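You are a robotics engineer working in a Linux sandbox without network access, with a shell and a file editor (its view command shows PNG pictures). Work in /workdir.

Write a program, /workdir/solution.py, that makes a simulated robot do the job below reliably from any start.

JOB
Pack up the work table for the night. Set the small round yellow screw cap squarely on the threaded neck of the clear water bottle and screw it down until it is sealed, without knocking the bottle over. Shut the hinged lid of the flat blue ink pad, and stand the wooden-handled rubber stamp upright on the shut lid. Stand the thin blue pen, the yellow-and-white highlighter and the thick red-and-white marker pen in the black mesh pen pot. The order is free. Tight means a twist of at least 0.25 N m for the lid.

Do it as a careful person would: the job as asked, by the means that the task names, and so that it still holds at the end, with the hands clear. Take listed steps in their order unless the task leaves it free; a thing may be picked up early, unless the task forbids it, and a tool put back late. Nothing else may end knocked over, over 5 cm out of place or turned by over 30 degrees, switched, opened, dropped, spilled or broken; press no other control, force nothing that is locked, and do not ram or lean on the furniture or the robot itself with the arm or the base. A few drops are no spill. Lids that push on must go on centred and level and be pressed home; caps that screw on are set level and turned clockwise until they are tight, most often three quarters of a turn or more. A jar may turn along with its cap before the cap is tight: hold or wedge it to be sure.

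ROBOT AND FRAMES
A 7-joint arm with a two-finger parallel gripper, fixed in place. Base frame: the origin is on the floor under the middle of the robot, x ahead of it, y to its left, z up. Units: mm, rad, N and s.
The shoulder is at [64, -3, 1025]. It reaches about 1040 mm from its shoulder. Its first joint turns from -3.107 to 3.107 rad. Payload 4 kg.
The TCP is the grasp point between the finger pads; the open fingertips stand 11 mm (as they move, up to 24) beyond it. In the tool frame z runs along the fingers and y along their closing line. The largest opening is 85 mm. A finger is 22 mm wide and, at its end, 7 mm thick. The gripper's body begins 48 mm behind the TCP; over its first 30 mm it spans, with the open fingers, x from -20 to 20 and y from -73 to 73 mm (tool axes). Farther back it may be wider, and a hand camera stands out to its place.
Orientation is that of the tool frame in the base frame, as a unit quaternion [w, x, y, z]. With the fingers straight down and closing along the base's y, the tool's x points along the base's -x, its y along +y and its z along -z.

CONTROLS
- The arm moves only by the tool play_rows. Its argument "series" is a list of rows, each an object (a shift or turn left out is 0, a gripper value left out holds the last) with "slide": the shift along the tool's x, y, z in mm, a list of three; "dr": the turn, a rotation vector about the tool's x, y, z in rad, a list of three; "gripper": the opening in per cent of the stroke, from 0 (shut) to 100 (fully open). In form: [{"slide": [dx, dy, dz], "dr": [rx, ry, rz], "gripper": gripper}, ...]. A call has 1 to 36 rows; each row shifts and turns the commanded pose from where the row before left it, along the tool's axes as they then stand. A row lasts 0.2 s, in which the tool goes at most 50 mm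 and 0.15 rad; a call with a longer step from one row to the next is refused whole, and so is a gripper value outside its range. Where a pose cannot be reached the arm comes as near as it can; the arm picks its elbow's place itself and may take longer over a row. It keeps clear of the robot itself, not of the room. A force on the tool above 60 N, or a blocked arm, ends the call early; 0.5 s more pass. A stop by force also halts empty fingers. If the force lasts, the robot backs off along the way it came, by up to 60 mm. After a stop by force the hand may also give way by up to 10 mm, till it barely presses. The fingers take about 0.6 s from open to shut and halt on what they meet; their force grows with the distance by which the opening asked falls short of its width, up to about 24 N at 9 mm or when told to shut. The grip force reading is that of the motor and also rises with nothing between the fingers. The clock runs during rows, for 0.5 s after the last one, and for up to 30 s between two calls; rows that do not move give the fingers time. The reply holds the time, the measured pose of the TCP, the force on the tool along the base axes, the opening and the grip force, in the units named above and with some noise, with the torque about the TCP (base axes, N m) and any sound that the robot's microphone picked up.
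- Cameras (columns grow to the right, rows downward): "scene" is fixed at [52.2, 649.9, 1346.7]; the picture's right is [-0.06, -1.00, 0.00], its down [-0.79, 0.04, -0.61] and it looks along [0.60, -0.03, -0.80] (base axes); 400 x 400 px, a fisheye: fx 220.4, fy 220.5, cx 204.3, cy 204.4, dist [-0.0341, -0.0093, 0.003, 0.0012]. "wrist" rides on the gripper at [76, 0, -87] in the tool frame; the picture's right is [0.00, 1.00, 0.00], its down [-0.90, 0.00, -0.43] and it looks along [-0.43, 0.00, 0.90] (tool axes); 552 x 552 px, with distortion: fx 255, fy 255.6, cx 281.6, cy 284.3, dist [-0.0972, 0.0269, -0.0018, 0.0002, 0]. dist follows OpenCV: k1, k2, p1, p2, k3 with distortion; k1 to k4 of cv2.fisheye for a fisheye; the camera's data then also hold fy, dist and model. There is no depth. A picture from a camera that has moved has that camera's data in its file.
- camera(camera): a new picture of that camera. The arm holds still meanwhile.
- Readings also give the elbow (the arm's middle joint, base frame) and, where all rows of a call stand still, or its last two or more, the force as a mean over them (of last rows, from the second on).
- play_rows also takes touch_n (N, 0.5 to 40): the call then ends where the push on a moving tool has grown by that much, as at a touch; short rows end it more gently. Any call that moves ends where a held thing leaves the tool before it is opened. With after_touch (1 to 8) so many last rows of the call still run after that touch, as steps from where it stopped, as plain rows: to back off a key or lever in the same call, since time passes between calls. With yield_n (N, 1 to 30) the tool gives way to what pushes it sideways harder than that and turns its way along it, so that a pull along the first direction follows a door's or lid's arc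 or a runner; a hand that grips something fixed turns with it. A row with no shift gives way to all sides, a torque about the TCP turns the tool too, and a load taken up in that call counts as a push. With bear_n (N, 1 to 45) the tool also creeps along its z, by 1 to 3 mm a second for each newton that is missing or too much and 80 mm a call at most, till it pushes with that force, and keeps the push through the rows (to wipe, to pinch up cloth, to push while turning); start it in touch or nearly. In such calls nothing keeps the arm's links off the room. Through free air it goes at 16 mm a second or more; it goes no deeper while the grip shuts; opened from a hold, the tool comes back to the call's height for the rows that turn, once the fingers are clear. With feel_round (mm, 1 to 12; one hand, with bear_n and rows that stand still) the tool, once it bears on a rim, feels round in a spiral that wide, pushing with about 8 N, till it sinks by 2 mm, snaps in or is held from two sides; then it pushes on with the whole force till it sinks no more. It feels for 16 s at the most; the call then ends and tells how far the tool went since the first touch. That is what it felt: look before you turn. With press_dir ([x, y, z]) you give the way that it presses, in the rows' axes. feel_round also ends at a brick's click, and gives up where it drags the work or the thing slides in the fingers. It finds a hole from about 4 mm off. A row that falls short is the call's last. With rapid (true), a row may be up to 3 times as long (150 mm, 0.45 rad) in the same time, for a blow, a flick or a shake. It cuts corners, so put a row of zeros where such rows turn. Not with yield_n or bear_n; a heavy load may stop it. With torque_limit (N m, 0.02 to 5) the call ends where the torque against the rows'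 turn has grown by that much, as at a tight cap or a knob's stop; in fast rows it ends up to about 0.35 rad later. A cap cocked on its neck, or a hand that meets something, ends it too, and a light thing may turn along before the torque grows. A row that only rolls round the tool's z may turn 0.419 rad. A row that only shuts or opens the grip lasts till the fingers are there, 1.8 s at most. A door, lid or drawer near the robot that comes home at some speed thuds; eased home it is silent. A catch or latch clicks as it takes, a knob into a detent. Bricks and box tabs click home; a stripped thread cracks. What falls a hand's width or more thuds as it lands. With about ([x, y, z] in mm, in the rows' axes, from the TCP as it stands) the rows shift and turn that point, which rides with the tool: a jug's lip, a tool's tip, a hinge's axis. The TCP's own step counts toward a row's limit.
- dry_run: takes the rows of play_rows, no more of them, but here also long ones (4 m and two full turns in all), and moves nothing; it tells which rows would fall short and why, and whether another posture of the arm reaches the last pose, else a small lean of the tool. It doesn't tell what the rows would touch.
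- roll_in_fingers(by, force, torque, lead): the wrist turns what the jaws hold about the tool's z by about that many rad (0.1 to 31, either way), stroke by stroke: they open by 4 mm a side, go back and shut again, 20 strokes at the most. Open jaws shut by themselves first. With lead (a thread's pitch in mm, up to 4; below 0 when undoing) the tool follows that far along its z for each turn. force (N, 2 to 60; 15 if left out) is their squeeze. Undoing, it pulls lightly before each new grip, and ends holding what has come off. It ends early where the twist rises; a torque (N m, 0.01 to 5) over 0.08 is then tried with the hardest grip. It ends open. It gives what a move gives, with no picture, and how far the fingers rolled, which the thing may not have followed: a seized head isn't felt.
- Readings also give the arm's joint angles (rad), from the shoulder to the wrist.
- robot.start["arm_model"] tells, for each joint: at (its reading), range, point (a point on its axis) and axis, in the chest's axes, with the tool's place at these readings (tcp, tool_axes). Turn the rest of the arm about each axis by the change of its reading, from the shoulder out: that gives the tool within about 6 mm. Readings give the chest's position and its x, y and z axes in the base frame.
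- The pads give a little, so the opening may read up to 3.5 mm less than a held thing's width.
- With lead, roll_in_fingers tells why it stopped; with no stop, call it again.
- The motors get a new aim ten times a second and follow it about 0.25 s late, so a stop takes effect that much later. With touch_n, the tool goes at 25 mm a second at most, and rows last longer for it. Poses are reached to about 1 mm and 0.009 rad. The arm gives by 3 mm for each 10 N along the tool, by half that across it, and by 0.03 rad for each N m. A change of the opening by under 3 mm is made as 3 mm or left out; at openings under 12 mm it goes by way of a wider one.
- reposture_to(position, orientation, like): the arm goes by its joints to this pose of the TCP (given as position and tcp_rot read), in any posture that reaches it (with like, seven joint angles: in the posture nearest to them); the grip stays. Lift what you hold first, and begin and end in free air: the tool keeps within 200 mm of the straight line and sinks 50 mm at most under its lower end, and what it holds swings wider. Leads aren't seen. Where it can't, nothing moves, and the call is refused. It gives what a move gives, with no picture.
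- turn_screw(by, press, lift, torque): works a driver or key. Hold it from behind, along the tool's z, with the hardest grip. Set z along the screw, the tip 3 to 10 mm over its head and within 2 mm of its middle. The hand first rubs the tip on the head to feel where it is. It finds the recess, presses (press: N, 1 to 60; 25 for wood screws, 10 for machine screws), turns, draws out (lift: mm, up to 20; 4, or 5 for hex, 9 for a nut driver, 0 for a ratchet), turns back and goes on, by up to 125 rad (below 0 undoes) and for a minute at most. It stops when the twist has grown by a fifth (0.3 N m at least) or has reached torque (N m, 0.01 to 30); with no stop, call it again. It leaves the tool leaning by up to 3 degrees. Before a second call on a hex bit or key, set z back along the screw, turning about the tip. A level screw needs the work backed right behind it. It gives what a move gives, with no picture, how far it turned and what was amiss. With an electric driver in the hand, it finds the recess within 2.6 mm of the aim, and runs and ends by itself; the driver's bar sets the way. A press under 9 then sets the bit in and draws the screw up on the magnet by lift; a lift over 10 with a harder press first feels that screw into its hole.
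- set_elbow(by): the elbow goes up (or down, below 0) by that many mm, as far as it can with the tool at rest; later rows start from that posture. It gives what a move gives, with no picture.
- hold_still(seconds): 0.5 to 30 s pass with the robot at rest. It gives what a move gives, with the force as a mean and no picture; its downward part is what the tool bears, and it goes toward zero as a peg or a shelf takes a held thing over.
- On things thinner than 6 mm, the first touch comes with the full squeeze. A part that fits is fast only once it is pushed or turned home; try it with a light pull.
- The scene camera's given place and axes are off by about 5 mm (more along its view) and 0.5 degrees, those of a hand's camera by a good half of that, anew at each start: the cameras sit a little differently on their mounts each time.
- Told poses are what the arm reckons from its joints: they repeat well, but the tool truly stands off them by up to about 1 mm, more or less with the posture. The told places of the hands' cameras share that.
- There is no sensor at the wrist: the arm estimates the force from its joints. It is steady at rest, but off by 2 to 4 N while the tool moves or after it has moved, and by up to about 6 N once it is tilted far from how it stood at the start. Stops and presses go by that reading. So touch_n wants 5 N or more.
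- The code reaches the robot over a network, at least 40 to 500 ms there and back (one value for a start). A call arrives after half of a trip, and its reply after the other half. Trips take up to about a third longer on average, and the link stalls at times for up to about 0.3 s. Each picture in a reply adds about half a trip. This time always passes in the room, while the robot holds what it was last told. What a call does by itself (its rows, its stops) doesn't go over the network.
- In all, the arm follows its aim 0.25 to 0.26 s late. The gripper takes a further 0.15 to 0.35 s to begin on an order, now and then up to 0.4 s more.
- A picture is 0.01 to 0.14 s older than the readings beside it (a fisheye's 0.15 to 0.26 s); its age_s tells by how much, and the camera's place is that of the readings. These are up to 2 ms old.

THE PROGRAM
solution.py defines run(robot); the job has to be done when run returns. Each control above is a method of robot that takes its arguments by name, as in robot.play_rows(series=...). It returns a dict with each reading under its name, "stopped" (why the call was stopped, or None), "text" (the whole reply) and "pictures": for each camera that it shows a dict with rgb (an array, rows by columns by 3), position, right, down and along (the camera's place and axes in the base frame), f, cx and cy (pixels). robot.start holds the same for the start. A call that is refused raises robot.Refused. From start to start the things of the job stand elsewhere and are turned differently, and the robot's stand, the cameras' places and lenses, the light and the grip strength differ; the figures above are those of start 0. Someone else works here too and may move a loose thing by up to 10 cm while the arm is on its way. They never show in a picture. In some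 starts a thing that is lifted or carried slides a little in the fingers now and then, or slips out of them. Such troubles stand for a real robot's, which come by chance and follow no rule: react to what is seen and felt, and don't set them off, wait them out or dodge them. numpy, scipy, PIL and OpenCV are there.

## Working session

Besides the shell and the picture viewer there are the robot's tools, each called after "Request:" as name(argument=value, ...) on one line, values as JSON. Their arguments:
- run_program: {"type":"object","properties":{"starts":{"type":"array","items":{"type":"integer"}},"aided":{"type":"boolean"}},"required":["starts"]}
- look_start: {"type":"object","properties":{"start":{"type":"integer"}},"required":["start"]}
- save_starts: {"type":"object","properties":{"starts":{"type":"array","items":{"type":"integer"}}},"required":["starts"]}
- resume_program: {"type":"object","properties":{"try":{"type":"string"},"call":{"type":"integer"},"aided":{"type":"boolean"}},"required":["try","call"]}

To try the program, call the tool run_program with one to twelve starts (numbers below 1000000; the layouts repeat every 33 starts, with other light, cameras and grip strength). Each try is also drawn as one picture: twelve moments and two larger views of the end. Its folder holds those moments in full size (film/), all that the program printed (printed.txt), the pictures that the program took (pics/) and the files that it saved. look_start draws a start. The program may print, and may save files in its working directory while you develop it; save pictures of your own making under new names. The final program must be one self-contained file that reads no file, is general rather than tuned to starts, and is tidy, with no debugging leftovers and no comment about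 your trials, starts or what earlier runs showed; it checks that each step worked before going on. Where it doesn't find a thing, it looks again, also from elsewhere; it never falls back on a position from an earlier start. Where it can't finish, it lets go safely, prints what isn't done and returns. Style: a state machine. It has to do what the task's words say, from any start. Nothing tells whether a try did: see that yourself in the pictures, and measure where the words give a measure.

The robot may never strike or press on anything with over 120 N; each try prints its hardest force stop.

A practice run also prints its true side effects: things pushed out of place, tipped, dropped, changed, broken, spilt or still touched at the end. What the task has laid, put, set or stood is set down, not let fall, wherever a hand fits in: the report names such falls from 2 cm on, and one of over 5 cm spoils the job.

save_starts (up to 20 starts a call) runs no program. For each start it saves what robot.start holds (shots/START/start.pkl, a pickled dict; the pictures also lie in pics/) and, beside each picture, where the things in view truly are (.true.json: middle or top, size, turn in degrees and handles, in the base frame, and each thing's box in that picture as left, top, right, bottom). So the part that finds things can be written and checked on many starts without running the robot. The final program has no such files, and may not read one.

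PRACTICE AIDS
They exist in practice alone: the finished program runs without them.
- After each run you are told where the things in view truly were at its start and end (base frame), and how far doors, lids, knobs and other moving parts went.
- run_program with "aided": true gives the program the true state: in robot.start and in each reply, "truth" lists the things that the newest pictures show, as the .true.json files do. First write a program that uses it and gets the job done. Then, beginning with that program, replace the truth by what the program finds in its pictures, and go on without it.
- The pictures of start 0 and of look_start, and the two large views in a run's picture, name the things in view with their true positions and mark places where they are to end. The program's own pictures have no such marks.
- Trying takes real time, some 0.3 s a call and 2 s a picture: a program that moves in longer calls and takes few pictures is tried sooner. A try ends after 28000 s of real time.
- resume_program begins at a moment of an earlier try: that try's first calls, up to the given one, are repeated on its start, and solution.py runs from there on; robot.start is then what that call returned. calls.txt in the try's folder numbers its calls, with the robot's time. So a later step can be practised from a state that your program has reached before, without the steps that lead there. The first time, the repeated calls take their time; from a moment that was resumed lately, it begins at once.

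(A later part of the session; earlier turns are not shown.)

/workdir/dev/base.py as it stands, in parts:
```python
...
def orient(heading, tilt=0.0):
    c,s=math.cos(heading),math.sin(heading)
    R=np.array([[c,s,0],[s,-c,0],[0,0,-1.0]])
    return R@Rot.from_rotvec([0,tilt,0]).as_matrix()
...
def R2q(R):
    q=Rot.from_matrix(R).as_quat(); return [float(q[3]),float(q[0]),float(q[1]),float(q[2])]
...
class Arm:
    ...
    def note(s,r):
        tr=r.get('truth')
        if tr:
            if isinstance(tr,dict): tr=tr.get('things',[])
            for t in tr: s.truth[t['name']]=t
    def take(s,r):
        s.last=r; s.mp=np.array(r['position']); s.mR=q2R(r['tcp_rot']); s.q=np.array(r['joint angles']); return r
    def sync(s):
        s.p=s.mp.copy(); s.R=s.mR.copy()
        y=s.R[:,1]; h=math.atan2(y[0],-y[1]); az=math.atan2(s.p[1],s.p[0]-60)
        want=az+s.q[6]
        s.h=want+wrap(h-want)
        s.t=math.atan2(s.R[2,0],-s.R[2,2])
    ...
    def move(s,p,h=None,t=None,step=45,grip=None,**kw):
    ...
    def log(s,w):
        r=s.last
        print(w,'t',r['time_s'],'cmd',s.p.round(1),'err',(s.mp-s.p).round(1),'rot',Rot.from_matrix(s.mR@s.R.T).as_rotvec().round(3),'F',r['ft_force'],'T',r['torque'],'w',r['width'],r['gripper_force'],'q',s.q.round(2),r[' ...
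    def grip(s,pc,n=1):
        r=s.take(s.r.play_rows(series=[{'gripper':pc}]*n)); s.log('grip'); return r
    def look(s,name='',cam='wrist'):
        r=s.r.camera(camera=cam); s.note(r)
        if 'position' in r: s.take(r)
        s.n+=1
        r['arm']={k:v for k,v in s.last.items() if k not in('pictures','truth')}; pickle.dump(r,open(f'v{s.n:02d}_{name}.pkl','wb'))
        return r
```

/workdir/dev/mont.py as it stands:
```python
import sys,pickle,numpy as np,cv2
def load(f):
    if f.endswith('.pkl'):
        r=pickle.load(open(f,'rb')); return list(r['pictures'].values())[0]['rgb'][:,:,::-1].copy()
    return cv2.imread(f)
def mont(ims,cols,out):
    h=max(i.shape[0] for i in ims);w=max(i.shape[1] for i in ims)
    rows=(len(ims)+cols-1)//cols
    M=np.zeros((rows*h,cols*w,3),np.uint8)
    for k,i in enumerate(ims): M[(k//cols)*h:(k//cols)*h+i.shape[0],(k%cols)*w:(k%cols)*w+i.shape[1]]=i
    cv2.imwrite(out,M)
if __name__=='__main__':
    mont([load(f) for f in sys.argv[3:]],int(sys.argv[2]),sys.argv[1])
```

View /tmp/m.png

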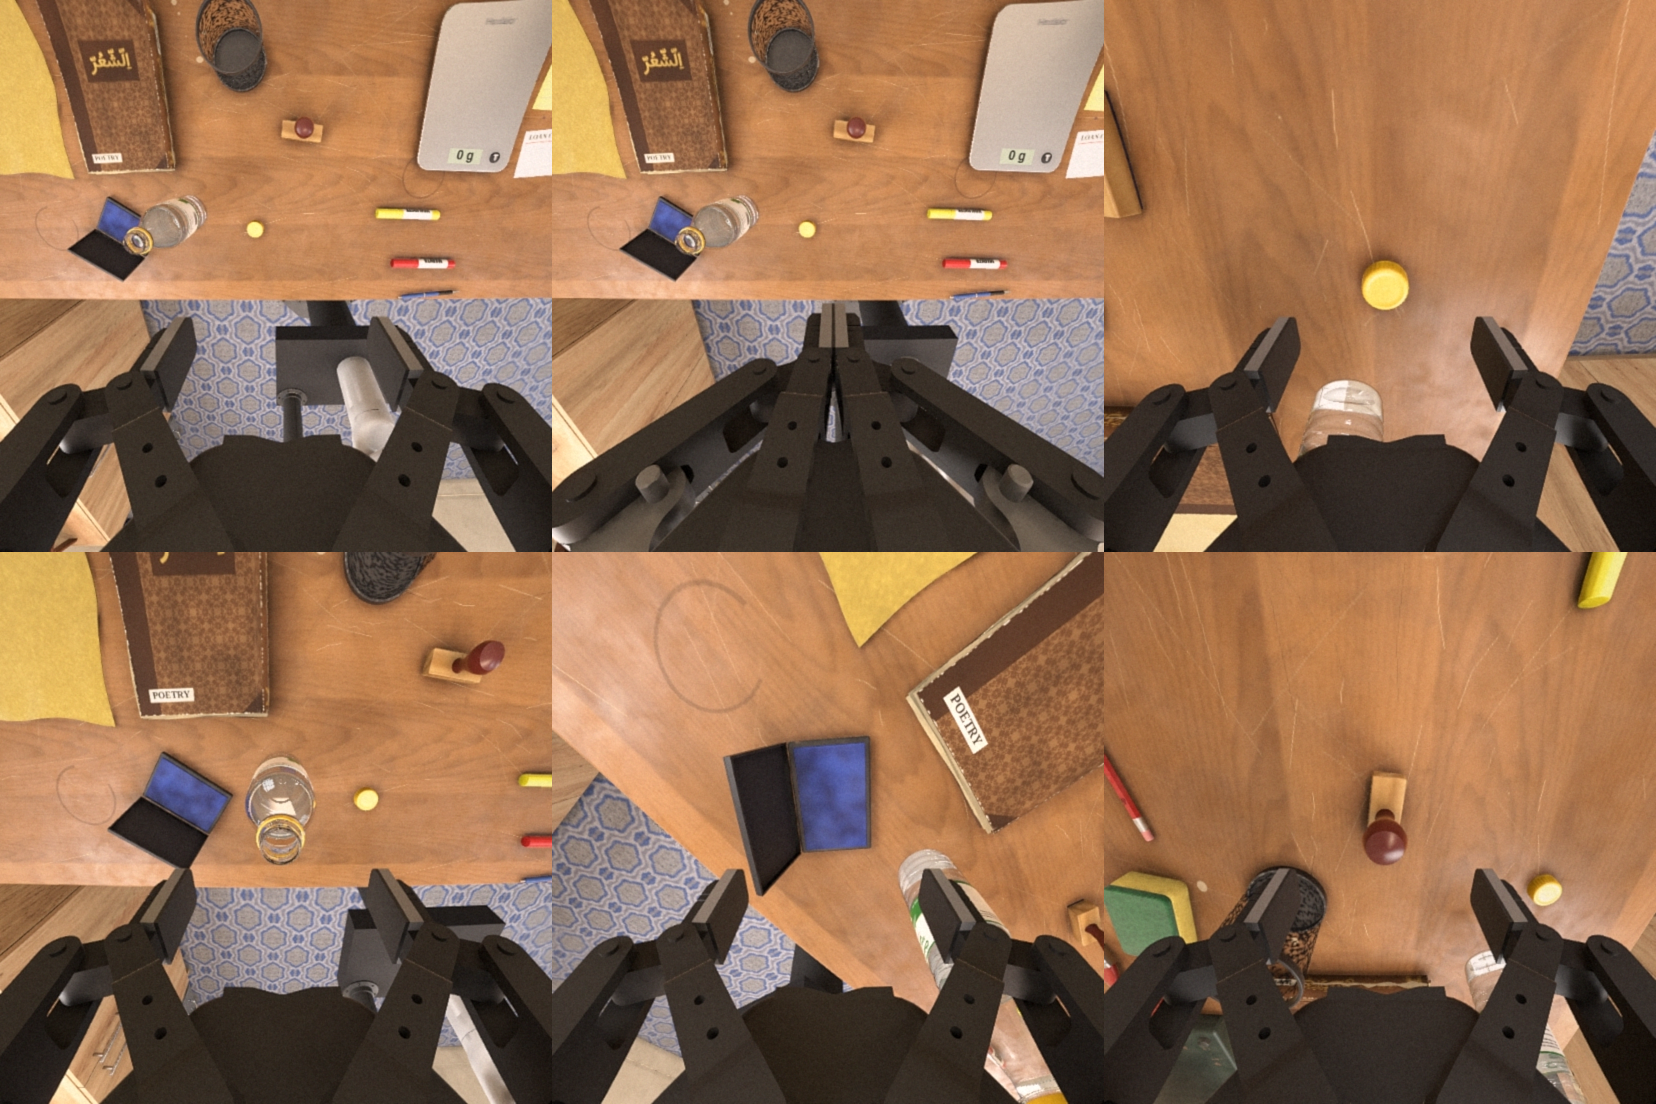

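```bash
cd /workdir; cat >> dev/base.py <<'E'
def tip(w): return 11+(math.sqrt(57.15**2-(w/2-4.9)**2)-43.04)*13/13.9
def short(a,names):
    for n in names:
        if n in a.truth: print('   TRUE',{k:v for k,v in a.truth[n].items() if k not in('box','size','moves','shut_open')})
def extra(r):
    L=[l for l in r['text'].split('\n') if not l.split(':')[0] in('time_s','position','tcp_rot','ft_force','torque','width','gripper_force','joint angles','elbow','chest position','chest axes',"joints allow a turn about the tool's z of")]
    if L: print('   TEXT',L,[k for k in r if k not in ('stopped','text','time_s','position','tcp_rot','ft_force','torque','width','gripper_force','joint angles','elbow','chest position','chest axes','truth','pictures')])
E
cat > dev/e1.py <<'E'
def run(robot):
    a=Arm(robot); T=a.truth
    c=np.array(T['lid']['centre']); b=np.array(T['water bottle']['centre'])
    r=a.take(robot.reposture_to(position=[c[0],c[1],1060],orientation=R2q(orient(2.6)),like=[0.55,0.5,0,1.3,0,1.4,2.0])); a.sync(); a.log('repost'); extra(r)
    a.move([c[0],c[1],1060],h=2.6,t=0)
    a.move([c[0],c[1],830],grip=55)
    a.move([c[0],c[1],782+tip(32)],step=5); a.look('pre')
    extra(a.grip(0,3)); a.look('held0')
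    a.move([c[0],c[1],850],step=10); a.look('held1'); short(a,['lid'])
    a.move([c[0],c[1],1050]); 
    a.move([b[0],b[1],1050]); a.look('over'); short(a,['lid','water bottle'])
    a.move([b[0],b[1],1020],step=10); a.look('over2'); short(a,['lid','water bottle'])
    r=a.take(robot.hold_still(seconds=0.5)); a.log('hold')
    extra(a.move([b[0],b[1],998],step=2,touch_n=6)); a.look('touch'); short(a,['lid','water bottle'])
    r=a.take(robot.play_rows(series=[{}]*5,bear_n=10)); extra(r); a.sync(); a.log('bear'); short(a,['lid','water bottle'])
    for i in range(8):
        r=a.take(robot.play_rows(series=[{'dr':[0,0,0.1]}]*6+[{}]*2,bear_n=12,torque_limit=0.5)); extra(r); a.sync(); a.log('turn'); a.look('t'); short(a,['lid','water bottle'])
        if r['stopped']: break
    a.grip(70,2)
    a.move(a.p+[0,0,40]); a.look('end'); short(a,['lid','water bottle'])
E
cat dev/base.py dev/e1.py > solution.py
```

```text
(no output)
```

Request:
run_program(starts=[0], aided=true)

```text
start 0: the program crashed; ended at 43 s after 36 calls; force stops 0; side effects: none; picture: runs/005_start0/film.png
truly, at the start (base frame, mm): water bottle middle [493.0, 371.0, 886.0], turned -116.0 degrees; ink pad lid middle [422.0, 533.0, 822.0], turned to 110.0 degrees (shut 0.0, open 180.0); rubber stamp middle [625.0, 166.0, 817.0], turned 84.0 degrees; ink pad middle [466.0, 503.0, 786.0], turned 56.0 degrees; pen middle [316.0, -127.0, 785.0], turned -84.0 degrees; pen pot middle [725.0, 264.0, 829.0], turned -51.0 degrees; highlighter middle [490.0, -47.0, 788.0], turned 0.0 degrees; marker pen middle [391.0, -101.0, 789.0], turned 0.0 degrees; lid middle [460.0, 250.0, 786.0], turned -90.0 degrees
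truly, at the end (base frame, mm): water bottle middle [495.0, 372.0, 886.0], turned -145.0 degrees; ink pad lid middle [422.0, 533.0, 822.0], turned to 110.0 degrees (shut 0.0, open 180.0); rubber stamp middle [625.0, 166.0, 817.0], turned 84.0 degrees; ink pad middle [466.0, 503.0, 786.0], turned 56.0 degrees; pen middle [316.0, -127.0, 785.0], turned -84.0 degrees; pen pot middle [725.0, 264.0, 829.0], turned -51.0 degrees; highlighter middle [490.0, -47.0, 788.0], turned 0.0 degrees; marker pen middle [391.0, -101.0, 789.0], turned 0.0 degrees; lid middle [495.0, 372.0, 990.0], turned -4.0 degrees; poetry book cover middle [680.0, 466.0, 811.0], turned to -0.0 degrees (shut 0.0, open 180.0); book middle [680.0, 462.0, 795.0], turned -90.0 degrees; left table drawer middle [498.0, 545.0, 657.0], slid to 0.0 (shut 0.0, open 330.0); book label middle [832.0, 450.0, 780.0], turned -90.0 degrees; highlighter cap middle [491.0, 0.0, 788.0], turned 0.0 degrees
truly, parts that move: ink pad lid turns from 0 (shut) to 180 (open) degrees: 110 at the start, 110 to 110 on the way, 110 at the end; poetry book cover turns from 0 (shut) to 180 (open) degrees: -0 at the start, -0 to -0 on the way, -0 at the end; middle table drawer slides from 0 (shut) to 330 (open) mm: 0 at the start, 0 to 0 on the way, 0 at the end; left table drawer slides from 0 (shut) to 330 (open) mm: 0 at the start, 0 to 0 on the way, 0 at the end
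e', 'centre': [492.0, 372.0, 887.0], 'yaw': -122.0, 'tilt': 0, 'foot_top_z': [780.0, 993.0]}
   TEXT ['mean force: [-0.78, -0.17, 11.84]'] ['mean force', "joints allow a turn about the tool's z of"]
turn t 37.5 cmd [ 492.1  372.  1008.6] err [0. 0. 0.] rot [0. 0. 0.] F [-0.7, 0.2, 11.5] T [-0.06, 0.27, -0.01] w 31.2 24.1 q [ 1.06  0.72  0.77  1.06 -0.48  1.51 -2.  ] 
   TRUE {'name': 'lid', 'centre': [492.0, 373.0, 990.0], 'yaw': 30.0, 'tilt': 0, 'foot_top_z': [984.0, 997.0]}
   TRUE {'name': 'water bottle', 'centre': [492.0, 373.0, 887.0], 'yaw': -123.0, 'tilt': 0, 'foot_top_z': [780.0, 993.0]}
   TEXT ['mean force: [1.49, -0.3, 12.32]'] ['mean force', "joints allow a turn about the tool's z of"]
turn t 39.9 cmd [ 494.2  370.9 1008.5] err [0. 0. 0.] rot [0. 0. 0.] F [2.2, -0.3, 12.4] T [-0.24, 0.07, -0.04] w 31.2 24.2 q [ 1.1   0.75  0.89  1.07 -0.56  1.53 -2.55] 
   TRUE {'name': 'lid', 'centre': [495.0, 372.0, 990.0], 'yaw': -4.0, 'tilt': 0, 'foot_top_z': [984.0, 997.0]}
   TRUE {'name': 'water bottle', 'centre': [495.0, 372.0, 887.0], 'yaw': -145.0, 'tilt': 0, 'foot_top_z': [780.0, 993.0]}
grip t 41.9 cmd [ 494.2  370.9 1008.5] err [0.2 0.1 0. ] rot [-0.002 -0.001 -0.002] F [-0.2, 0.8, 1.4] T [-0.18, 0.07, -0.03] w 59.5 0.1 q [ 1.1   0.75  0.89  1.07 -0.56  1.53 -2.56] 
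SHORT t 42.7 cmd [ 494.2  370.9 1048.5] err [-2.   0.6 -7.9] rot [-0.005  0.01  -0.002] F [0.4, 0.8, 0.4] T [-0.11, 0.1, -0.04] w 59.5 0.1 q [ 1.07  0.74  0.88  0.97 -0.55  1.64 -2.58] 
time_s: 42.7
position: [492.2, 371.5, 1040.6]
tcp_rot: [0.0, -0.453, 0.891, 0.003]
ft_force: [0.4, 0.8, 0.4]
torque: [-0.11, 0.1, -0.04]
width: 59.5
gripper_force: 0.1
joint angles: [1.073, 0.737, 0.881, 0.972, -0.552, 1.635, -2.581]
elbow: [204.0, 248.0, 1332.9]
joints allow a turn about the tool's z of: [0.524, -6.109]
chest position: [0.1, -0.1, 1024.9]
chest axes: [[1.0, 0.0, 0.0], [0.0, 1.0, 0.0], [0.0, 0.0, 1.0]]
Traceback (most recent call last):
  File "solution.py", line 88, in run
    a.move(a.p+[0,0,40]); a.look('end'); short(a,['lid','water bottle'])
    ~~~~~~^^^^^^^^^^^^^^
  File "solution.py", line 48, in move
    s.log('SHORT'); print(r['text']); s.sync(); raise SystemError('short')
                                                ^^^^^^^^^^^^^^^^^^^^^^^^^^
SystemError: short
```

```bash
cd /workdir; head -58 runs/005_start0/printed.txt | sed -e "s/'name': //; s/'centre': //; s/'foot_top_z': //; s/err \[0. 0. 0.\] rot \[0. 0. 0.\]//; s/q \[.*\]//" | cut -c1-170; python3 dev/mont.py /tmp/m.png 3 runs/005_start0/v0[12356]*.pkl runs/005_start0/v14*.pkl
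```

```text
repost t 2.0 cmd [ 460.7  249.9 1060.1]  F [0.3, 0.3, 0.2] T [-0.03, 0.17, -0.07] w 85.1 0.0  
move t 2.8 cmd [ 460.  250. 1060.] err [-1.   0.2  0. ] rot [-0.002 -0.001  0.001] F [0.7, 0.6, 0.7] T [-0.02, 0.31, -0.01] w 85.1 0.1  
move t 4.7 cmd [460. 250. 830.] err [-1.5  0.7  0. ] rot [0.002 0.001 0.001] F [0.1, 0.7, 0.6] T [-0.17, -0.08, -0.08] w 47.2 0.0  
move t 6.3 cmd [460.  250.  805.2] err [-0.9  0.6 -0.9] rot [0.005 0.003 0.001] F [1.3, -0.4, 0.8] T [0.04, 0.16, 0.16] w 47.2 0.1  
grip t 8.1 cmd [460.  250.  805.2] err [-0.8  0.7 -0.4] rot [0.002 0.001 0.001] F [1.4, -0.3, 0.9] T [0.03, 0.17, 0.18] w 31.2 24.6  
   TEXT ['mean force: [1.31, -0.42, 0.86]'] ['mean force', "joints allow a turn about the tool's z of"]
move t 9.9 cmd [460. 250. 850.] err [-1.5  0.6  0.5] rot [0.004 0.001 0.001] F [1.6, -0.6, -0.8] T [0.1, 0.22, -0.14] w 31.2 23.9  
   TRUE {'lid', [460.0, 250.0, 832.0], 'yaw': -90.0, 'tilt': 0, [826.0, 839.0]}
move t 11.8 cmd [ 460.  250. 1050.] err [-1.4  0.5  0.7] rot [0.004 0.001 0.003] F [0.9, 0.4, 0.0] T [-0.05, 0.15, -0.08] w 31.2 23.1  
move t 13.0 cmd [ 493.  371. 1050.] err [-1.   0.6  0.3] rot [0.003 0.003 0.001] F [1.6, -0.1, -0.7] T [-0.1, 0.31, -0.08] w 31.2 23.5  
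   TRUE {'lid', [493.0, 371.0, 1032.0], 'yaw': -90.0, 'tilt': 0, [1026.0, 1039.0]}
   TRUE {'water bottle', [493.0, 371.0, 886.0], 'yaw': -116.0, 'tilt': 0, [780.0, 993.0]}
move t 14.4 cmd [ 493.  371. 1020.] err [-1.2 -0.1  0.3] rot [0.004 0.001 0.001] F [0.7, 1.3, 1.1] T [-0.11, 0.03, 0.12] w 31.2 23.8  
   TRUE {'lid', [493.0, 370.0, 1002.0], 'yaw': -90.0, 'tilt': 0, [996.0, 1009.0]}
   TRUE {'water bottle', [493.0, 371.0, 886.0], 'yaw': -116.0, 'tilt': 0, [780.0, 993.0]}
hold t 15.7 cmd [ 493.  371. 1020.] err [-1.3 -0.2  0.6] rot [0.002 0.001 0.001] F [0.9, 1.1, 1.0] T [-0.03, 0.04, 0.1] w 31.2 24.1  
move STOP t 17.9 cmd [ 491.3  370.6 1011.4]  F [-0.3, 0.2, 1.7] T [-0.24, 0.17, 0.04] w 31.2 23.9  stopped in row 8: the force on the tool changed by as much as was asked
   TEXT ["stopped in row 8: the force on the tool changed by as much as was asked; the commanded pose now lies on the row's line, as far along as the tool got"] ["joints 
   TRUE {'lid', [492.0, 370.0, 993.0], 'yaw': -90.0, 'tilt': 0, [987.0, 1000.0]}
   TRUE {'water bottle', [492.0, 370.0, 887.0], 'yaw': -116.0, 'tilt': 0, [780.0, 993.0]}
   TEXT ['mean force: [-1.65, -1.74, 8.47]'] ['mean force', "joints allow a turn about the tool's z of"]
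bear t 19.7 cmd [ 491.7  370.8 1011.4]  F [-1.6, -2.1, 10.9] T [-0.27, 0.32, -0.12] w 31.2 23.8  
   TRUE {'lid', [492.0, 370.0, 993.0], 'yaw': -90.0, 'tilt': 0, [987.0, 1000.0]}
   TRUE {'water bottle', [492.0, 370.0, 887.0], 'yaw': -116.0, 'tilt': 0, [780.0, 993.0]}
   TEXT ['mean force: [-0.34, -0.81, 10.85]'] ['mean force', "joints allow a turn about the tool's z of"]
turn t 21.9 cmd [ 491.5  371.  1010.9]  F [-0.3, -1.0, 10.9] T [-0.26, 0.5, 0.09] w 31.2 23.8  
   TRUE {'lid', [492.0, 370.0, 993.0], 'yaw': -124.0, 'tilt': 0, [986.0, 999.0]}
   TRUE {'water bottle', [492.0, 370.0, 887.0], 'yaw': -116.0, 'tilt': 0, [780.0, 993.0]}
   TEXT ['mean force: [-1.14, -1.32, 12.09]'] ['mean force', "joints allow a turn about the tool's z of"]
turn t 24.3 cmd [ 492.6  371.3 1010.5]  F [-1.0, -1.4, 11.9] T [-0.11, 0.24, 0.02] w 31.7 24.0  
   TRUE {'lid', [493.0, 370.0, 992.0], 'yaw': -159.0, 'tilt': 0, [986.0, 999.0]}
   TRUE {'water bottle', [492.0, 370.0, 887.0], 'yaw': -116.0, 'tilt': 0, [780.0, 993.0]}
   TEXT ['mean force: [0.96, -0.24, 11.19]'] ['mean force', "joints allow a turn about the tool's z of"]
turn t 26.7 cmd [ 493.2  371.6 1010. ]  F [0.7, -0.2, 11.6] T [-0.19, 0.22, -0.16] w 31.2 23.3  
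   TRUE {'lid', [493.0, 371.0, 992.0], 'yaw': 167.0, 'tilt': 1, [985.0, 999.0]}
   TRUE {'water bottle', [492.0, 370.0, 887.0], 'yaw': -116.0, 'tilt': 1, [780.0, 994.0]}
   TEXT ['mean force: [0.11, -0.1, 12.3]'] ['mean force', "joints allow a turn about the tool's z of"]
turn t 30.3 cmd [ 493.   371.1 1009.7]  F [0.1, -0.1, 12.4] T [-0.36, 0.09, 0.06] w 31.2 23.7  
   TRUE {'lid', [492.0, 371.0, 992.0], 'yaw': 133.0, 'tilt': 0, [985.0, 998.0]}
   TRUE {'water bottle', [492.0, 371.0, 887.0], 'yaw': -119.0, 'tilt': 0, [780.0, 993.0]}
   TEXT ['mean force: [-1.81, 0.71, 11.96]'] ['mean force', "joints allow a turn about the tool's z of"]
turn t 32.7 cmd [ 492.2  371.8 1009.1]  F [-1.9, 0.7, 12.0] T [-0.21, -0.21, 0.04] w 31.2 23.8  
   TRUE {'lid', [492.0, 372.0, 991.0], 'yaw': 99.0, 'tilt': 0, [985.0, 998.0]}
   TRUE {'water bottle', [492.0, 372.0, 887.0], 'yaw': -122.0, 'tilt': 0, [780.0, 993.0]}
   TEXT ['mean force: [-2.0, -0.66, 11.33]'] ['mean force', "joints allow a turn about the tool's z of"]
turn t 35.1 cmd [ 492.3  371.6 1008.9]  F [-2.4, -0.6, 13.3] T [-0.4, 0.09, -0.06] w 31.2 24.3  
   TRUE {'lid', [492.0, 372.0, 991.0], 'yaw': 64.0, 'tilt': 0, [984.0, 997.0]}
   TRUE {'water bottle', [492.0, 372.0, 887.0], 'yaw': -122.0, 'tilt': 0, [780.0, 993.0]}
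   TEXT ['mean force: [-0.78, -0.17, 11.84]'] ['mean force', "joints allow a turn about the tool's z of"]
turn t 37.5 cmd [ 492.1  372.  1008.6]  F [-0.7, 0.2, 11.5] T [-0.06, 0.27, -0.01] w 31.2 24.1  
   TRUE {'lid', [492.0, 373.0, 990.0], 'yaw': 30.0, 'tilt': 0, [984.0, 997.0]}
   TRUE {'water bottle', [492.0, 373.0, 887.0], 'yaw': -123.0, 'tilt': 0, [780.0, 993.0]}
   TEXT ['mean force: [1.49, -0.3, 12.32]'] ['mean force', "joints allow a turn about the tool's z of"]
turn t 39.9 cmd [ 494.2  370.9 1008.5]  F [2.2, -0.3, 12.4] T [-0.24, 0.07, -0.04] w 31.2 24.2  
   TRUE {'lid', [495.0, 372.0, 990.0], 'yaw': -4.0, 'tilt': 0, [984.0, 997.0]}
   TRUE {'water bottle', [495.0, 372.0, 887.0], 'yaw': -145.0, 'tilt': 0, [780.0, 993.0]}
grip t 41.9 cmd [ 494.2  370.9 1008.5] err [0.2 0.1 0. ] rot [-0.002 -0.001 -0.002] F [-0.2, 0.8, 1.4] T [-0.18, 0.07, -0.03] w 59.5 0.1  
SHORT t 42.7 cmd [ 494.2  370.9 1048.5] err [-2.   0.6 -7.9] rot [-0.005  0.01  -0.002] F [0.4, 0.8, 0.4] T [-0.11, 0.1, -0.04] w 59.5 0.1  
```

View /tmp/m.png

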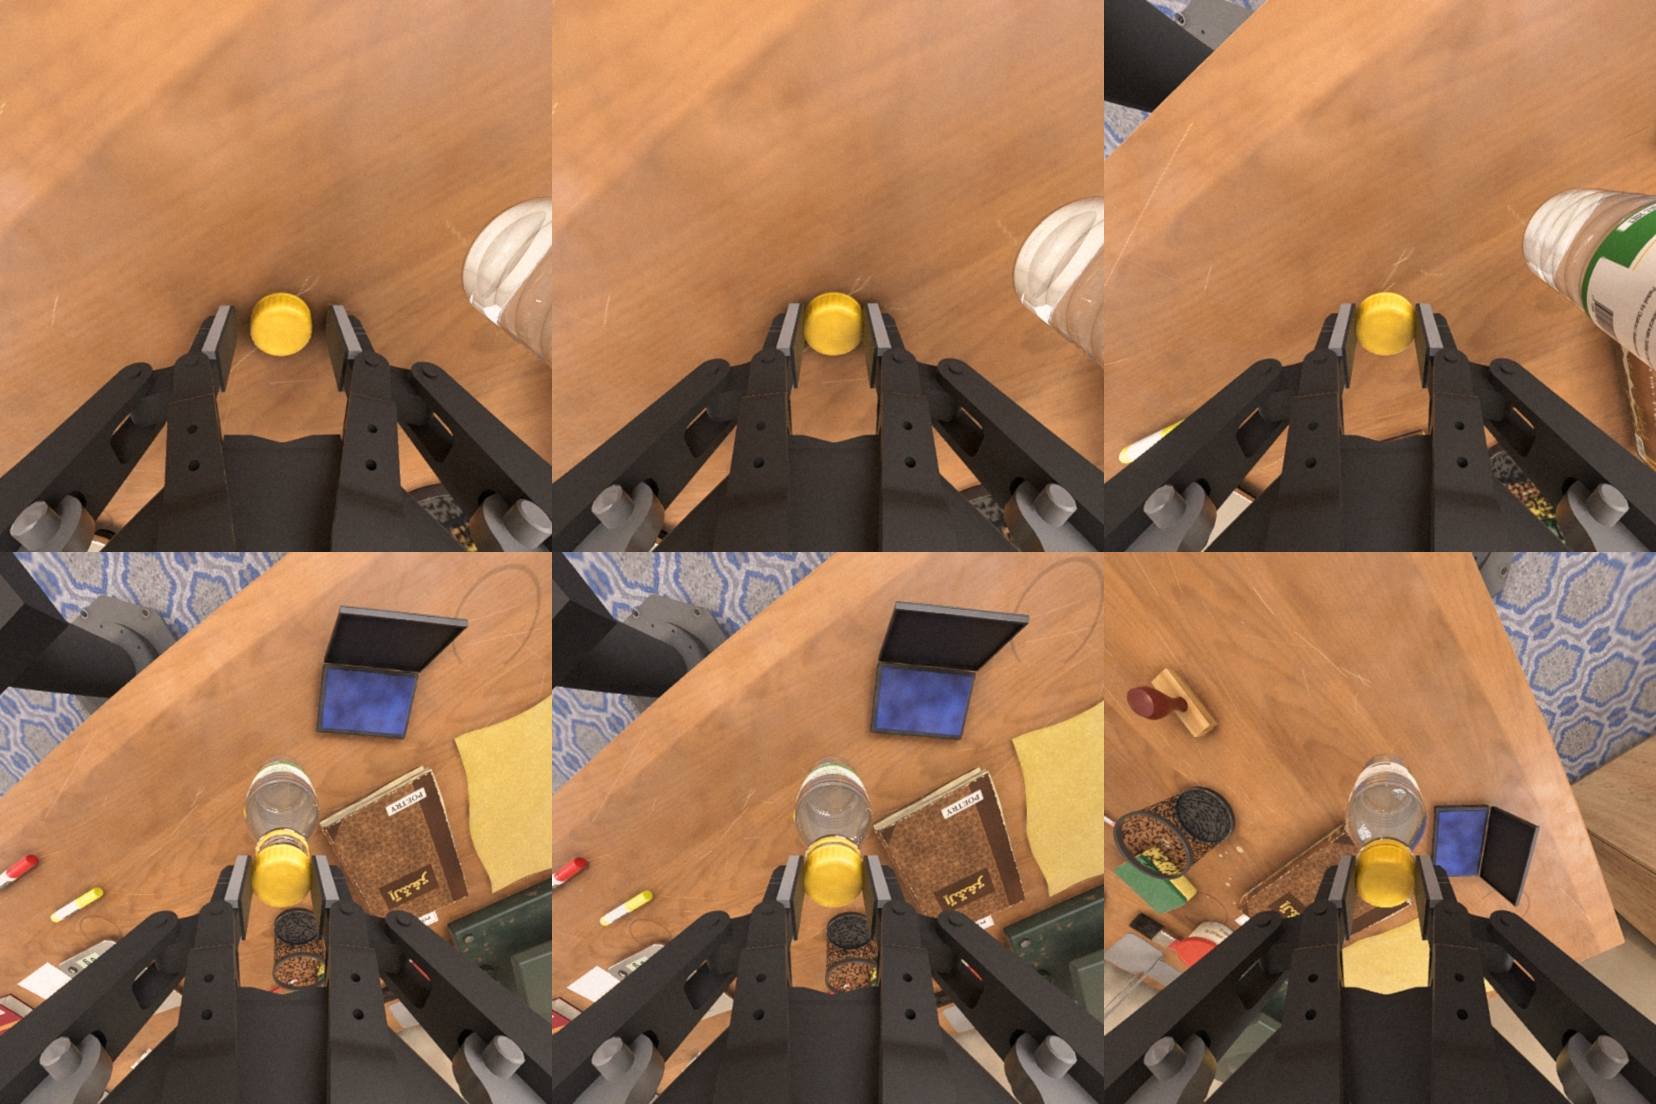

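```bash
cd /workdir; tail -6 runs/005_start0/calls.txt; cat > dev/e1.py <<'E'
def st(a,robot):
    r=robot.dry_run(series=[{}]); a.note(r); T=a.truth
    print('    cap',T['lid']['centre'],T['lid']['yaw'],T['lid']['tilt'],'bottle',T['water bottle']['centre'],T['water bottle']['yaw'],T['water bottle']['tilt'],'rel',(T['lid']['yaw']-T['water bottle']['yaw'])%360,'hand',round(math.degrees(a.h)))
def run(robot):
    a=Arm(robot); T=a.truth
    a.look('x')
    def rows(series,**kw):
        r=a.take(robot.play_rows(series=series,**kw)); a.sync(); print(kw,r['position'],r['ft_force'],r['torque'],r['width'],r['gripper_force'],r['stopped']); st(a,robot); return r
    rows([{'dr':[0,0,-0.3]}]*15)
    c=np.array(T['lid']['centre']); a.move([c[0]-0.7,c[1],1007]); a.sync(); print(a.p)
    rows([{'gripper':0}]*3)
    for f in (12,20,30,40):
        rows([{}]*6,bear_n=f)
        for lim in (0.15,0.25,0.35):
            rows([{'dr':[0,0,0.04]}]*8,bear_n=f,torque_limit=lim)
            r=robot.hold_still(seconds=0.5); print('      hold',r['ft_force'],r['torque'])
    rows([{'gripper':70}]*3)
E
cat dev/base.py dev/e1.py > solution.py
```

```text
31 37.5 s play_rows
32 37.6 s camera
33 39.9 s play_rows
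34 40.0 s camera
35 41.9 s play_rows
36 42.7 s play_rows
```

Request:
resume_program(try="runs/005_start0", call=35, aided=true)

```text
start 0: the program ran to its end; ended at 105 s after 52 calls; force stops 0; side effects: none; picture: runs/006_start0/film.png
truly, at the start (base frame, mm): water bottle middle [493.0, 371.0, 886.0], turned -116.0 degrees; ink pad lid middle [422.0, 533.0, 822.0], turned to 110.0 degrees (shut 0.0, open 180.0); rubber stamp middle [625.0, 166.0, 817.0], turned 84.0 degrees; ink pad middle [466.0, 503.0, 786.0], turned 56.0 degrees; pen middle [316.0, -127.0, 785.0], turned -84.0 degrees; pen pot middle [725.0, 264.0, 829.0], turned -51.0 degrees; highlighter middle [490.0, -47.0, 788.0], turned 0.0 degrees; marker pen middle [391.0, -101.0, 789.0], turned 0.0 degrees; lid middle [460.0, 250.0, 786.0], turned -90.0 degrees
truly, at the end (base frame, mm): water bottle middle [504.0, 385.0, 886.0], turned 53.0 degrees; ink pad lid middle [422.0, 533.0, 822.0], turned to 110.0 degrees (shut 0.0, open 180.0); rubber stamp middle [625.0, 166.0, 817.0], turned 84.0 degrees; ink pad middle [466.0, 503.0, 786.0], turned 56.0 degrees; pen middle [316.0, -127.0, 785.0], turned -84.0 degrees; pen pot middle [725.0, 264.0, 829.0], turned -51.0 degrees; highlighter middle [490.0, -47.0, 788.0], turned 0.0 degrees; marker pen middle [391.0, -101.0, 789.0], turned 0.0 degrees; lid middle [504.0, 385.0, 990.0], turned -174.0 degrees; poetry book cover middle [680.0, 466.0, 811.0], turned to -0.0 degrees (shut 0.0, open 180.0); book middle [680.0, 462.0, 795.0], turned -90.0 degrees; left table drawer middle [498.0, 545.0, 657.0], slid to 0.0 (shut 0.0, open 330.0); sponge middle [875.0, 285.0, 796.0]; highlighter cap middle [491.0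, 0.0, 788.0], turned 0.0 degrees; paste tub lid middle [915.0, 420.0, 826.0], turned -90.0 degrees; dust cloth middle [707.0, 723.0, 781.0], its own corners [[550.0, 869.0, 781.0], [559.0, 587.0, 783.0], [846.0, 586.0, 781.0], [838.0, 869.0, 781.0]], 100% lying open
truly, parts that move: ink pad lid turns from 0 (shut) to 180 (open) degrees: 110 at the start, 110 to 110 on the way, 110 at the end; poetry book cover turns from 0 (shut) to 180 (open) degrees: -0 at the start, -0 to -0 on the way, -0 at the end; middle table drawer slides from 0 (shut) to 330 (open) mm: 0 at the start, 0 to 0 on the way, 0 at the end; left table drawer slides from 0 (shut) to 330 (open) mm: 0 at the start, 0 to 0 on the way, 0 at the end
]
{'bear_n': 20, 'torque_limit': 0.35} [495.1, 376.8, 1004.8] [-0.3, 1.0, 19.3] [0.01, -0.06, 0.29] 31.2 23.7 None
    cap [495.0, 376.0, 990.0] -93.0 0 bottle [495.0, 376.0, 886.0] 134.0 0 rel 133.0 hand 38
      hold [-0.5, 0.9, 19.7] [-0.01, -0.04, 0.21]
{'bear_n': 30} [495.0, 376.7, 1004.6] [-1.5, -0.7, 29.6] [0.0, 0.05, 0.13] 31.2 23.8 None
    cap [495.0, 376.0, 990.0] -93.0 0 bottle [495.0, 376.0, 886.0] 134.0 0 rel 133.0 hand 38
{'bear_n': 30, 'torque_limit': 0.15} [495.1, 378.0, 1001.7] [-0.2, -0.2, 0.5] [0.01, 0.01, -0.03] 31.2 23.4 stopped in row 6: the torque grew by the amount asked; the commanded pose is now the measured one
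    cap [495.0, 378.0, 990.0] -98.0 0 bottle [495.0, 378.0, 887.0] 129.0 0 rel 133.0 hand 28
      hold [-0.1, -0.2, 0.5] [0.03, -0.05, 0.0]
{'bear_n': 30, 'torque_limit': 0.25} [496.5, 383.1, 1000.2] [-1.0, 1.3, 29.5] [-0.04, 0.11, 0.11] 31.2 23.9 None
    cap [496.0, 383.0, 990.0] -115.0 0 bottle [496.0, 383.0, 887.0] 112.0 0 rel 133.0 hand 11
      hold [-1.1, 1.4, 29.4] [-0.04, 0.08, 0.08]
{'bear_n': 30, 'torque_limit': 0.35} [499.2, 381.0, 991.8] [0.4, 0.4, 26.3] [-0.3, -0.06, 0.24] 31.7 23.5 None
    cap [500.0, 381.0, 990.0] -128.0 0 bottle [500.0, 381.0, 886.0] 99.0 0 rel 133.0 hand -8
      hold [0.4, 0.4, 26.2] [-0.3, -0.05, 0.22]
{'bear_n': 40} [498.5, 380.2, 977.4] [-0.3, -2.4, 32.3] [-0.62, 0.34, 0.27] 32.8 23.9 None
    cap [500.0, 381.0, 990.0] -128.0 0 bottle [500.0, 381.0, 886.0] 99.0 0 rel 133.0 hand -8
{'bear_n': 40, 'torque_limit': 0.15} [499.0, 383.1, 966.0] [-1.0, 0.2, 35.1] [-0.25, 0.07, 0.31] 40.0 23.7 None
    cap [499.0, 385.0, 990.0] -145.0 0 bottle [499.0, 385.0, 886.0] 82.0 0 rel 133.0 hand -26
      hold [-0.8, 0.3, 35.0] [-0.26, 0.08, 0.31]
{'bear_n': 40, 'torque_limit': 0.25} [501.1, 384.0, 956.9] [0.9, 1.9, 36.9] [-0.56, 0.4, 0.13] 46.1 23.3 None
    cap [501.0, 386.0, 990.0] -162.0 0 bottle [501.0, 386.0, 887.0] 65.0 0 rel 133.0 hand -44
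      hold [0.7, 1.6, 36.4] [-0.52, 0.37, 0.01]
{'bear_n': 40, 'torque_limit': 0.35} [502.8, 383.3, 958.2] [0.4, 0.4, 3.1] [-0.3, 0.2, -0.06] 43.5 23.7 stopped in row 5: the torque grew by the amount asked; the commanded pose is now the measured one
    cap [503.0, 386.0, 990.0] -172.0 0 bottle [504.0, 385.0, 887.0] 55.0 0 rel 133.0 hand -52
      hold [0.4, 0.2, 4.2] [-0.23, 0.16, -0.05]
{} [503.0, 383.3, 957.9] [0.9, 1.0, 0.6] [-0.04, 0.16, 0.08] 59.5 0.0 None
    cap [504.0, 385.0, 990.0] -174.0 0 bottle [504.0, 385.0, 886.0] 53.0 0 rel 133.0 hand -52
```

```bash
cd /workdir; head -26 runs/006_start0/printed.txt | cut -c1-170
```

```text
{} [492.5, 371.2, 1000.3] [0.4, 0.4, 0.0] [-0.14, 0.07, -0.02] 59.5 0.2 None
    cap [495.0, 372.0, 990.0] -4.0 0 bottle [495.0, 372.0, 886.0] -145.0 0 rel 141.0 hand 132
move t 47.7 cmd [ 494.3  372.  1007. ] err [-1.2  0.5 -0.9] rot [ 0.003  0.007 -0.002] F [0.0, 0.8, 0.2] T [-0.13, 0.13, 0.1] w 59.5 0.0 q [ 0.29  0.88 -1.1   1.    0.75 
[ 493.1  372.5 1006.1]
{} [493.4, 372.2, 1006.5] [0.3, 1.0, 0.2] [-0.08, 0.11, 0.11] 31.2 23.5 None
    cap [494.0, 371.0, 990.0] -4.0 0 bottle [495.0, 371.0, 887.0] -145.0 0 rel 141.0 hand 132
{'bear_n': 12} [493.7, 372.6, 1006.6] [0.8, 0.4, 10.8] [-0.19, 0.24, 0.01] 31.2 23.6 None
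    cap [495.0, 372.0, 990.0] -4.0 0 bottle [495.0, 372.0, 887.0] -145.0 0 rel 141.0 hand 132
{'bear_n': 12, 'torque_limit': 0.15} [494.0, 372.8, 1006.5] [0.3, 0.8, 2.1] [-0.24, 0.17, 0.06] 31.2 24.2 stopped in row 8: the torque grew by the amount asked; the comma
    cap [495.0, 372.0, 990.0] -22.0 0 bottle [495.0, 371.0, 887.0] -161.0 0 rel 139.0 hand 114
      hold [0.2, 0.7, 2.1] [-0.25, 0.16, 0.05]
{'bear_n': 12, 'torque_limit': 0.25} [494.0, 374.3, 1006.4] [1.1, 1.9, 11.6] [-0.11, 0.18, 0.0] 31.2 23.4 None
    cap [495.0, 373.0, 990.0] -40.0 0 bottle [495.0, 373.0, 886.0] -177.0 0 rel 137.0 hand 96
      hold [1.0, 1.9, 12.0] [-0.16, 0.24, -0.01]
{'bear_n': 12, 'torque_limit': 0.35} [494.3, 374.4, 1006.5] [1.5, 0.2, 11.0] [-0.17, 0.12, 0.04] 31.2 24.0 None
    cap [494.0, 373.0, 990.0] -58.0 0 bottle [494.0, 373.0, 887.0] 166.0 0 rel 136.0 hand 77
      hold [1.3, 0.3, 11.1] [-0.21, 0.15, 0.04]
{'bear_n': 20} [494.2, 374.3, 1006.4] [0.5, -1.0, 20.1] [-0.29, 0.17, 0.06] 31.2 24.1 None
    cap [494.0, 373.0, 990.0] -58.0 0 bottle [494.0, 373.0, 887.0] 166.0 0 rel 136.0 hand 77
{'bear_n': 20, 'torque_limit': 0.15} [493.8, 374.6, 1006.3] [0.7, 1.4, 0.1] [-0.2, 0.16, -0.04] 31.2 23.9 stopped in row 3: the torque grew by the amount asked; the comma
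    cap [494.0, 373.0, 990.0] -60.0 0 bottle [494.0, 373.0, 886.0] 164.0 0 rel 136.0 hand 74
      hold [0.5, 1.3, 0.1] [-0.22, 0.16, -0.02]
{'bear_n': 20, 'torque_limit': 0.25} [495.2, 376.9, 1006.1] [0.5, 0.8, 18.9] [-0.1, 0.22, 0.18] 31.2 24.1 None
    cap [495.0, 376.0, 990.0] -78.0 0 bottle [495.0, 376.0, 886.0] 148.0 0 rel 134.0 hand 56
      hold [0.4, 0.9, 18.6] [-0.14, 0.19, 0.09]
{'bear_n': 20, 'torque_limit': 0.35} [495.1, 376.8, 1004.8] [-0.3, 1.0, 19.3] [0.01, -0.06, 0.29] 31.2 23.7 None
```

```bash
cd /workdir; cat > dev/e1.py <<'E'
def st(a,robot):
    r=robot.dry_run(series=[{}]); a.note(r); T=a.truth
    return f"cap {T['lid']['centre']} tilt {T['lid']['tilt']} bottle {T['water bottle']['yaw']} rel {(T['lid']['yaw']-T['water bottle']['yaw'])%360} hand {round(math.degrees(a.h))}"
def run(robot):
    a=Arm(robot); T=a.truth
    a.look('x')
    def rows(series,**kw):
        r=a.take(robot.play_rows(series=series,**kw)); a.sync(); print(*kw.values(),r['position'],r['ft_force'][2],r['torque'][2],r['width'],(r['stopped'] or '')[:17],st(a,robot)); return r
    rows([{'slide':[0,0,-40]}])
    rows([{'dr':[0,0,-0.3]}]*15)
    rows([{'gripper':24}]*3)
    c=np.array(T['lid']['centre']); a.move([c[0]-0.5,c[1],1025]); a.move([c[0]-0.5,c[1],1025]); a.sync(); print(a.p)
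    a.move([c[0]-0.5,c[1],1010],step=2,touch_n=6)
    for f in (45,):
        rows([{}]*8,bear_n=f); a.look('p')
        for lim in (0.6,0.6,0.2,0.25,0.3,0.35,0.4,0.45,0.5):
            r=rows([{'dr':[0,0,0.05]}]*8,bear_n=f,torque_limit=lim)
            r=robot.hold_still(seconds=1); print('      hold',r['ft_force'][2],r['torque'][2],end=' ')
            r=robot.hold_still(seconds=4); print('      hold',r['ft_force'][2],r['torque'][2])
            if r['ft_force'][2]<30: rows([{}]*8,bear_n=f)
    a.look('p')
    rows([{'slide':[0,0,-40]}])
E
cat dev/base.py dev/e1.py > solution.py
```

```text
(no output)
```

Request:
resume_program(try="runs/005_start0", call=35, aided=true)

```text
start 0: the program ran to its end; ended at 148 s after 60 calls; force stops 0; side effects: water was pushed out of place; water/cap is still touched; picture: runs/007_start0/film.png
truly, at the start (base frame, mm): water bottle middle [493.0, 371.0, 886.0], turned -116.0 degrees; ink pad lid middle [422.0, 533.0, 822.0], turned to 110.0 degrees (shut 0.0, open 180.0); rubber stamp middle [625.0, 166.0, 817.0], turned 84.0 degrees; ink pad middle [466.0, 503.0, 786.0], turned 56.0 degrees; pen middle [316.0, -127.0, 785.0], turned -84.0 degrees; pen pot middle [725.0, 264.0, 829.0], turned -51.0 degrees; highlighter middle [490.0, -47.0, 788.0], turned 0.0 degrees; marker pen middle [391.0, -101.0, 789.0], turned 0.0 degrees; lid middle [460.0, 250.0, 786.0], turned -90.0 degrees
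truly, at the end (base frame, mm): water bottle middle [516.0, 403.0, 888.0], turned 63.0 degrees; ink pad lid middle [422.0, 533.0, 822.0], turned to 110.0 degrees (shut 0.0, open 180.0); rubber stamp middle [625.0, 166.0, 817.0], turned 84.0 degrees; ink pad middle [466.0, 503.0, 786.0], turned 56.0 degrees; pen middle [316.0, -127.0, 785.0], turned -84.0 degrees; pen pot middle [725.0, 264.0, 829.0], turned -51.0 degrees; highlighter middle [490.0, -47.0, 788.0], turned 0.0 degrees; marker pen middle [391.0, -101.0, 789.0], turned 0.0 degrees; lid middle [511.0, 395.0, 991.0], turned -168.0 degrees; poetry book cover middle [680.0, 466.0, 811.0], turned to -0.0 degrees (shut 0.0, open 180.0); book middle [680.0, 462.0, 795.0], turned -90.0 degrees; left table drawer middle [498.0, 545.0, 657.0], slid to 0.0 (shut 0.0, open 330.0); book label middle [832.0, 450.0, 780.0], turned -90.0 degrees; sponge middle [875.0, 285.0, 796.0]; dust cloth middle [707.0, 723.0, 781.0], its own corners [[550.0, 869.0, 781.0], [559.0, 587.0, 783.0], [846.0, 586.0, 781.0], [838.0, 869.0, 781.0]], 100% lying open; paste tub lid middle [915.0, 420.0, 826.0], turned -90.0 degrees
truly, parts that move: ink pad lid turns from 0 (shut) to 180 (open) degrees: 110 at the start, 110 to 110 on the way, 110 at the end; poetry book cover turns from 0 (shut) to 180 (open) degrees: -0 at the start, -0 to -0 on the way, -0 at the end; left table drawer slides from 0 (shut) to 330 (open) mm: 0 at the start, 0 to 0 on the way, 0 at the end
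01 -0.   ] F [0.7, 0.5, 0.0] T [-0.18, 0.08, -0.03] w 20.3 0.1 q [ 0.35  0.81 -0.93  0.96  0.62  1.61  1.23] 
[ 494.4  372.4 1024.5]
move STOP t 52.9 cmd [ 495.5  371.1 1020.5] err [0. 0. 0.] rot [0. 0. 0.] F [0.6, -0.4, 1.2] T [-0.07, 0.08, 0.13] w 20.3 0.1 q [ 0.34  0.82 -0.93  0.96  0.62  1.6   1.24] stopped in row 6: the force on the tool changed by as much as was asked; the commanded pose now lies on the row's line, as far along as the tool got
45 [494.9, 371.7, 1020.0] 44.3 -0.07 17.9  cap [496.0, 374.0, 990.0] tilt 0 bottle -145.0 rel 141.0 hand 132
45 0.6 [493.0, 375.5, 1018.8] 46.2 0.23 27.5  cap [496.0, 378.0, 990.0] tilt 1 bottle -161.0 rel 135.0 hand 109
      hold 45.9 0.05       hold 42.2 0.04
45 0.6 [493.8, 378.1, 1019.7] 46.5 0.04 19.2  cap [499.0, 380.0, 990.0] tilt 1 bottle 177.0 rel 135.0 hand 86
      hold 46.2 -0.04       hold 46.3 -0.07
45 0.2 [496.2, 378.5, 1020.9] 3.5 0.06 16.0 stopped in row 2: cap [499.0, 384.0, 990.0] tilt 0 bottle 175.0 rel 134.0 hand 86
      hold 3.6 0.12       hold 3.5 0.11
45 [496.5, 380.3, 1020.4] 44.9 -0.06 13.1  cap [503.0, 386.0, 990.0] tilt 1 bottle 174.0 rel 135.0 hand 85
45 0.25 [496.5, 380.7, 985.4] 6.6 0.12 85.6  cap [499.0, 385.0, 991.0] tilt 2 bottle 154.0 rel 135.0 hand 63
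      hold 7.3 0.09       hold 7.4 0.1
45 [500.7, 386.0, 974.7] 43.3 0.01 88.0  cap [503.0, 390.0, 990.0] tilt 0 bottle 154.0 rel 135.0 hand 63
45 0.3 [501.6, 386.2, 979.2] 9.6 -0.11 88.0 stopped in row 3: cap [503.0, 391.0, 990.0] tilt 0 bottle 153.0 rel 129.0 hand 56
      hold 9.5 -0.03       hold 9.6 -0.04
45 [504.3, 390.0, 974.7] 43.5 -0.09 88.0  cap [506.0, 393.0, 990.0] tilt 1 bottle 153.0 rel 129.0 hand 56
45 0.35 [504.8, 395.8, 979.7] 9.4 -0.11 88.0 stopped in row 8: cap [507.0, 399.0, 990.0] tilt 1 bottle 131.0 rel 129.0 hand 34
      hold 9.9 -0.03       hold 9.9 -0.05
45 [508.2, 401.3, 975.5] 44.0 0.01 88.0  cap [511.0, 402.0, 991.0] tilt 2 bottle 131.0 rel 129.0 hand 34
45 0.4 [510.0, 403.9, 975.5] 44.7 0.18 88.0  cap [513.0, 403.0, 991.0] tilt 3 bottle 109.0 rel 129.0 hand 12
      hold 44.8 0.14       hold 45.0 0.13
45 0.45 [512.1, 403.6, 975.6] 45.4 0.3 88.0  cap [515.0, 401.0, 991.0] tilt 4 bottle 86.0 rel 129.0 hand -11
      hold 45.3 0.24       hold 45.4 0.17
45 0.5 [512.8, 403.3, 975.8] 45.6 0.18 88.0  cap [515.0, 399.0, 991.0] tilt 4 bottle 64.0 rel 128.0 hand -34
      hold 45.7 0.12       hold 45.6 0.06
[505.3, 395.7, 984.1] 7.4 -0.17 88.0  cap [511.0, 395.0, 991.0] tilt 5 bottle 63.0 rel 129.0 hand -35
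```

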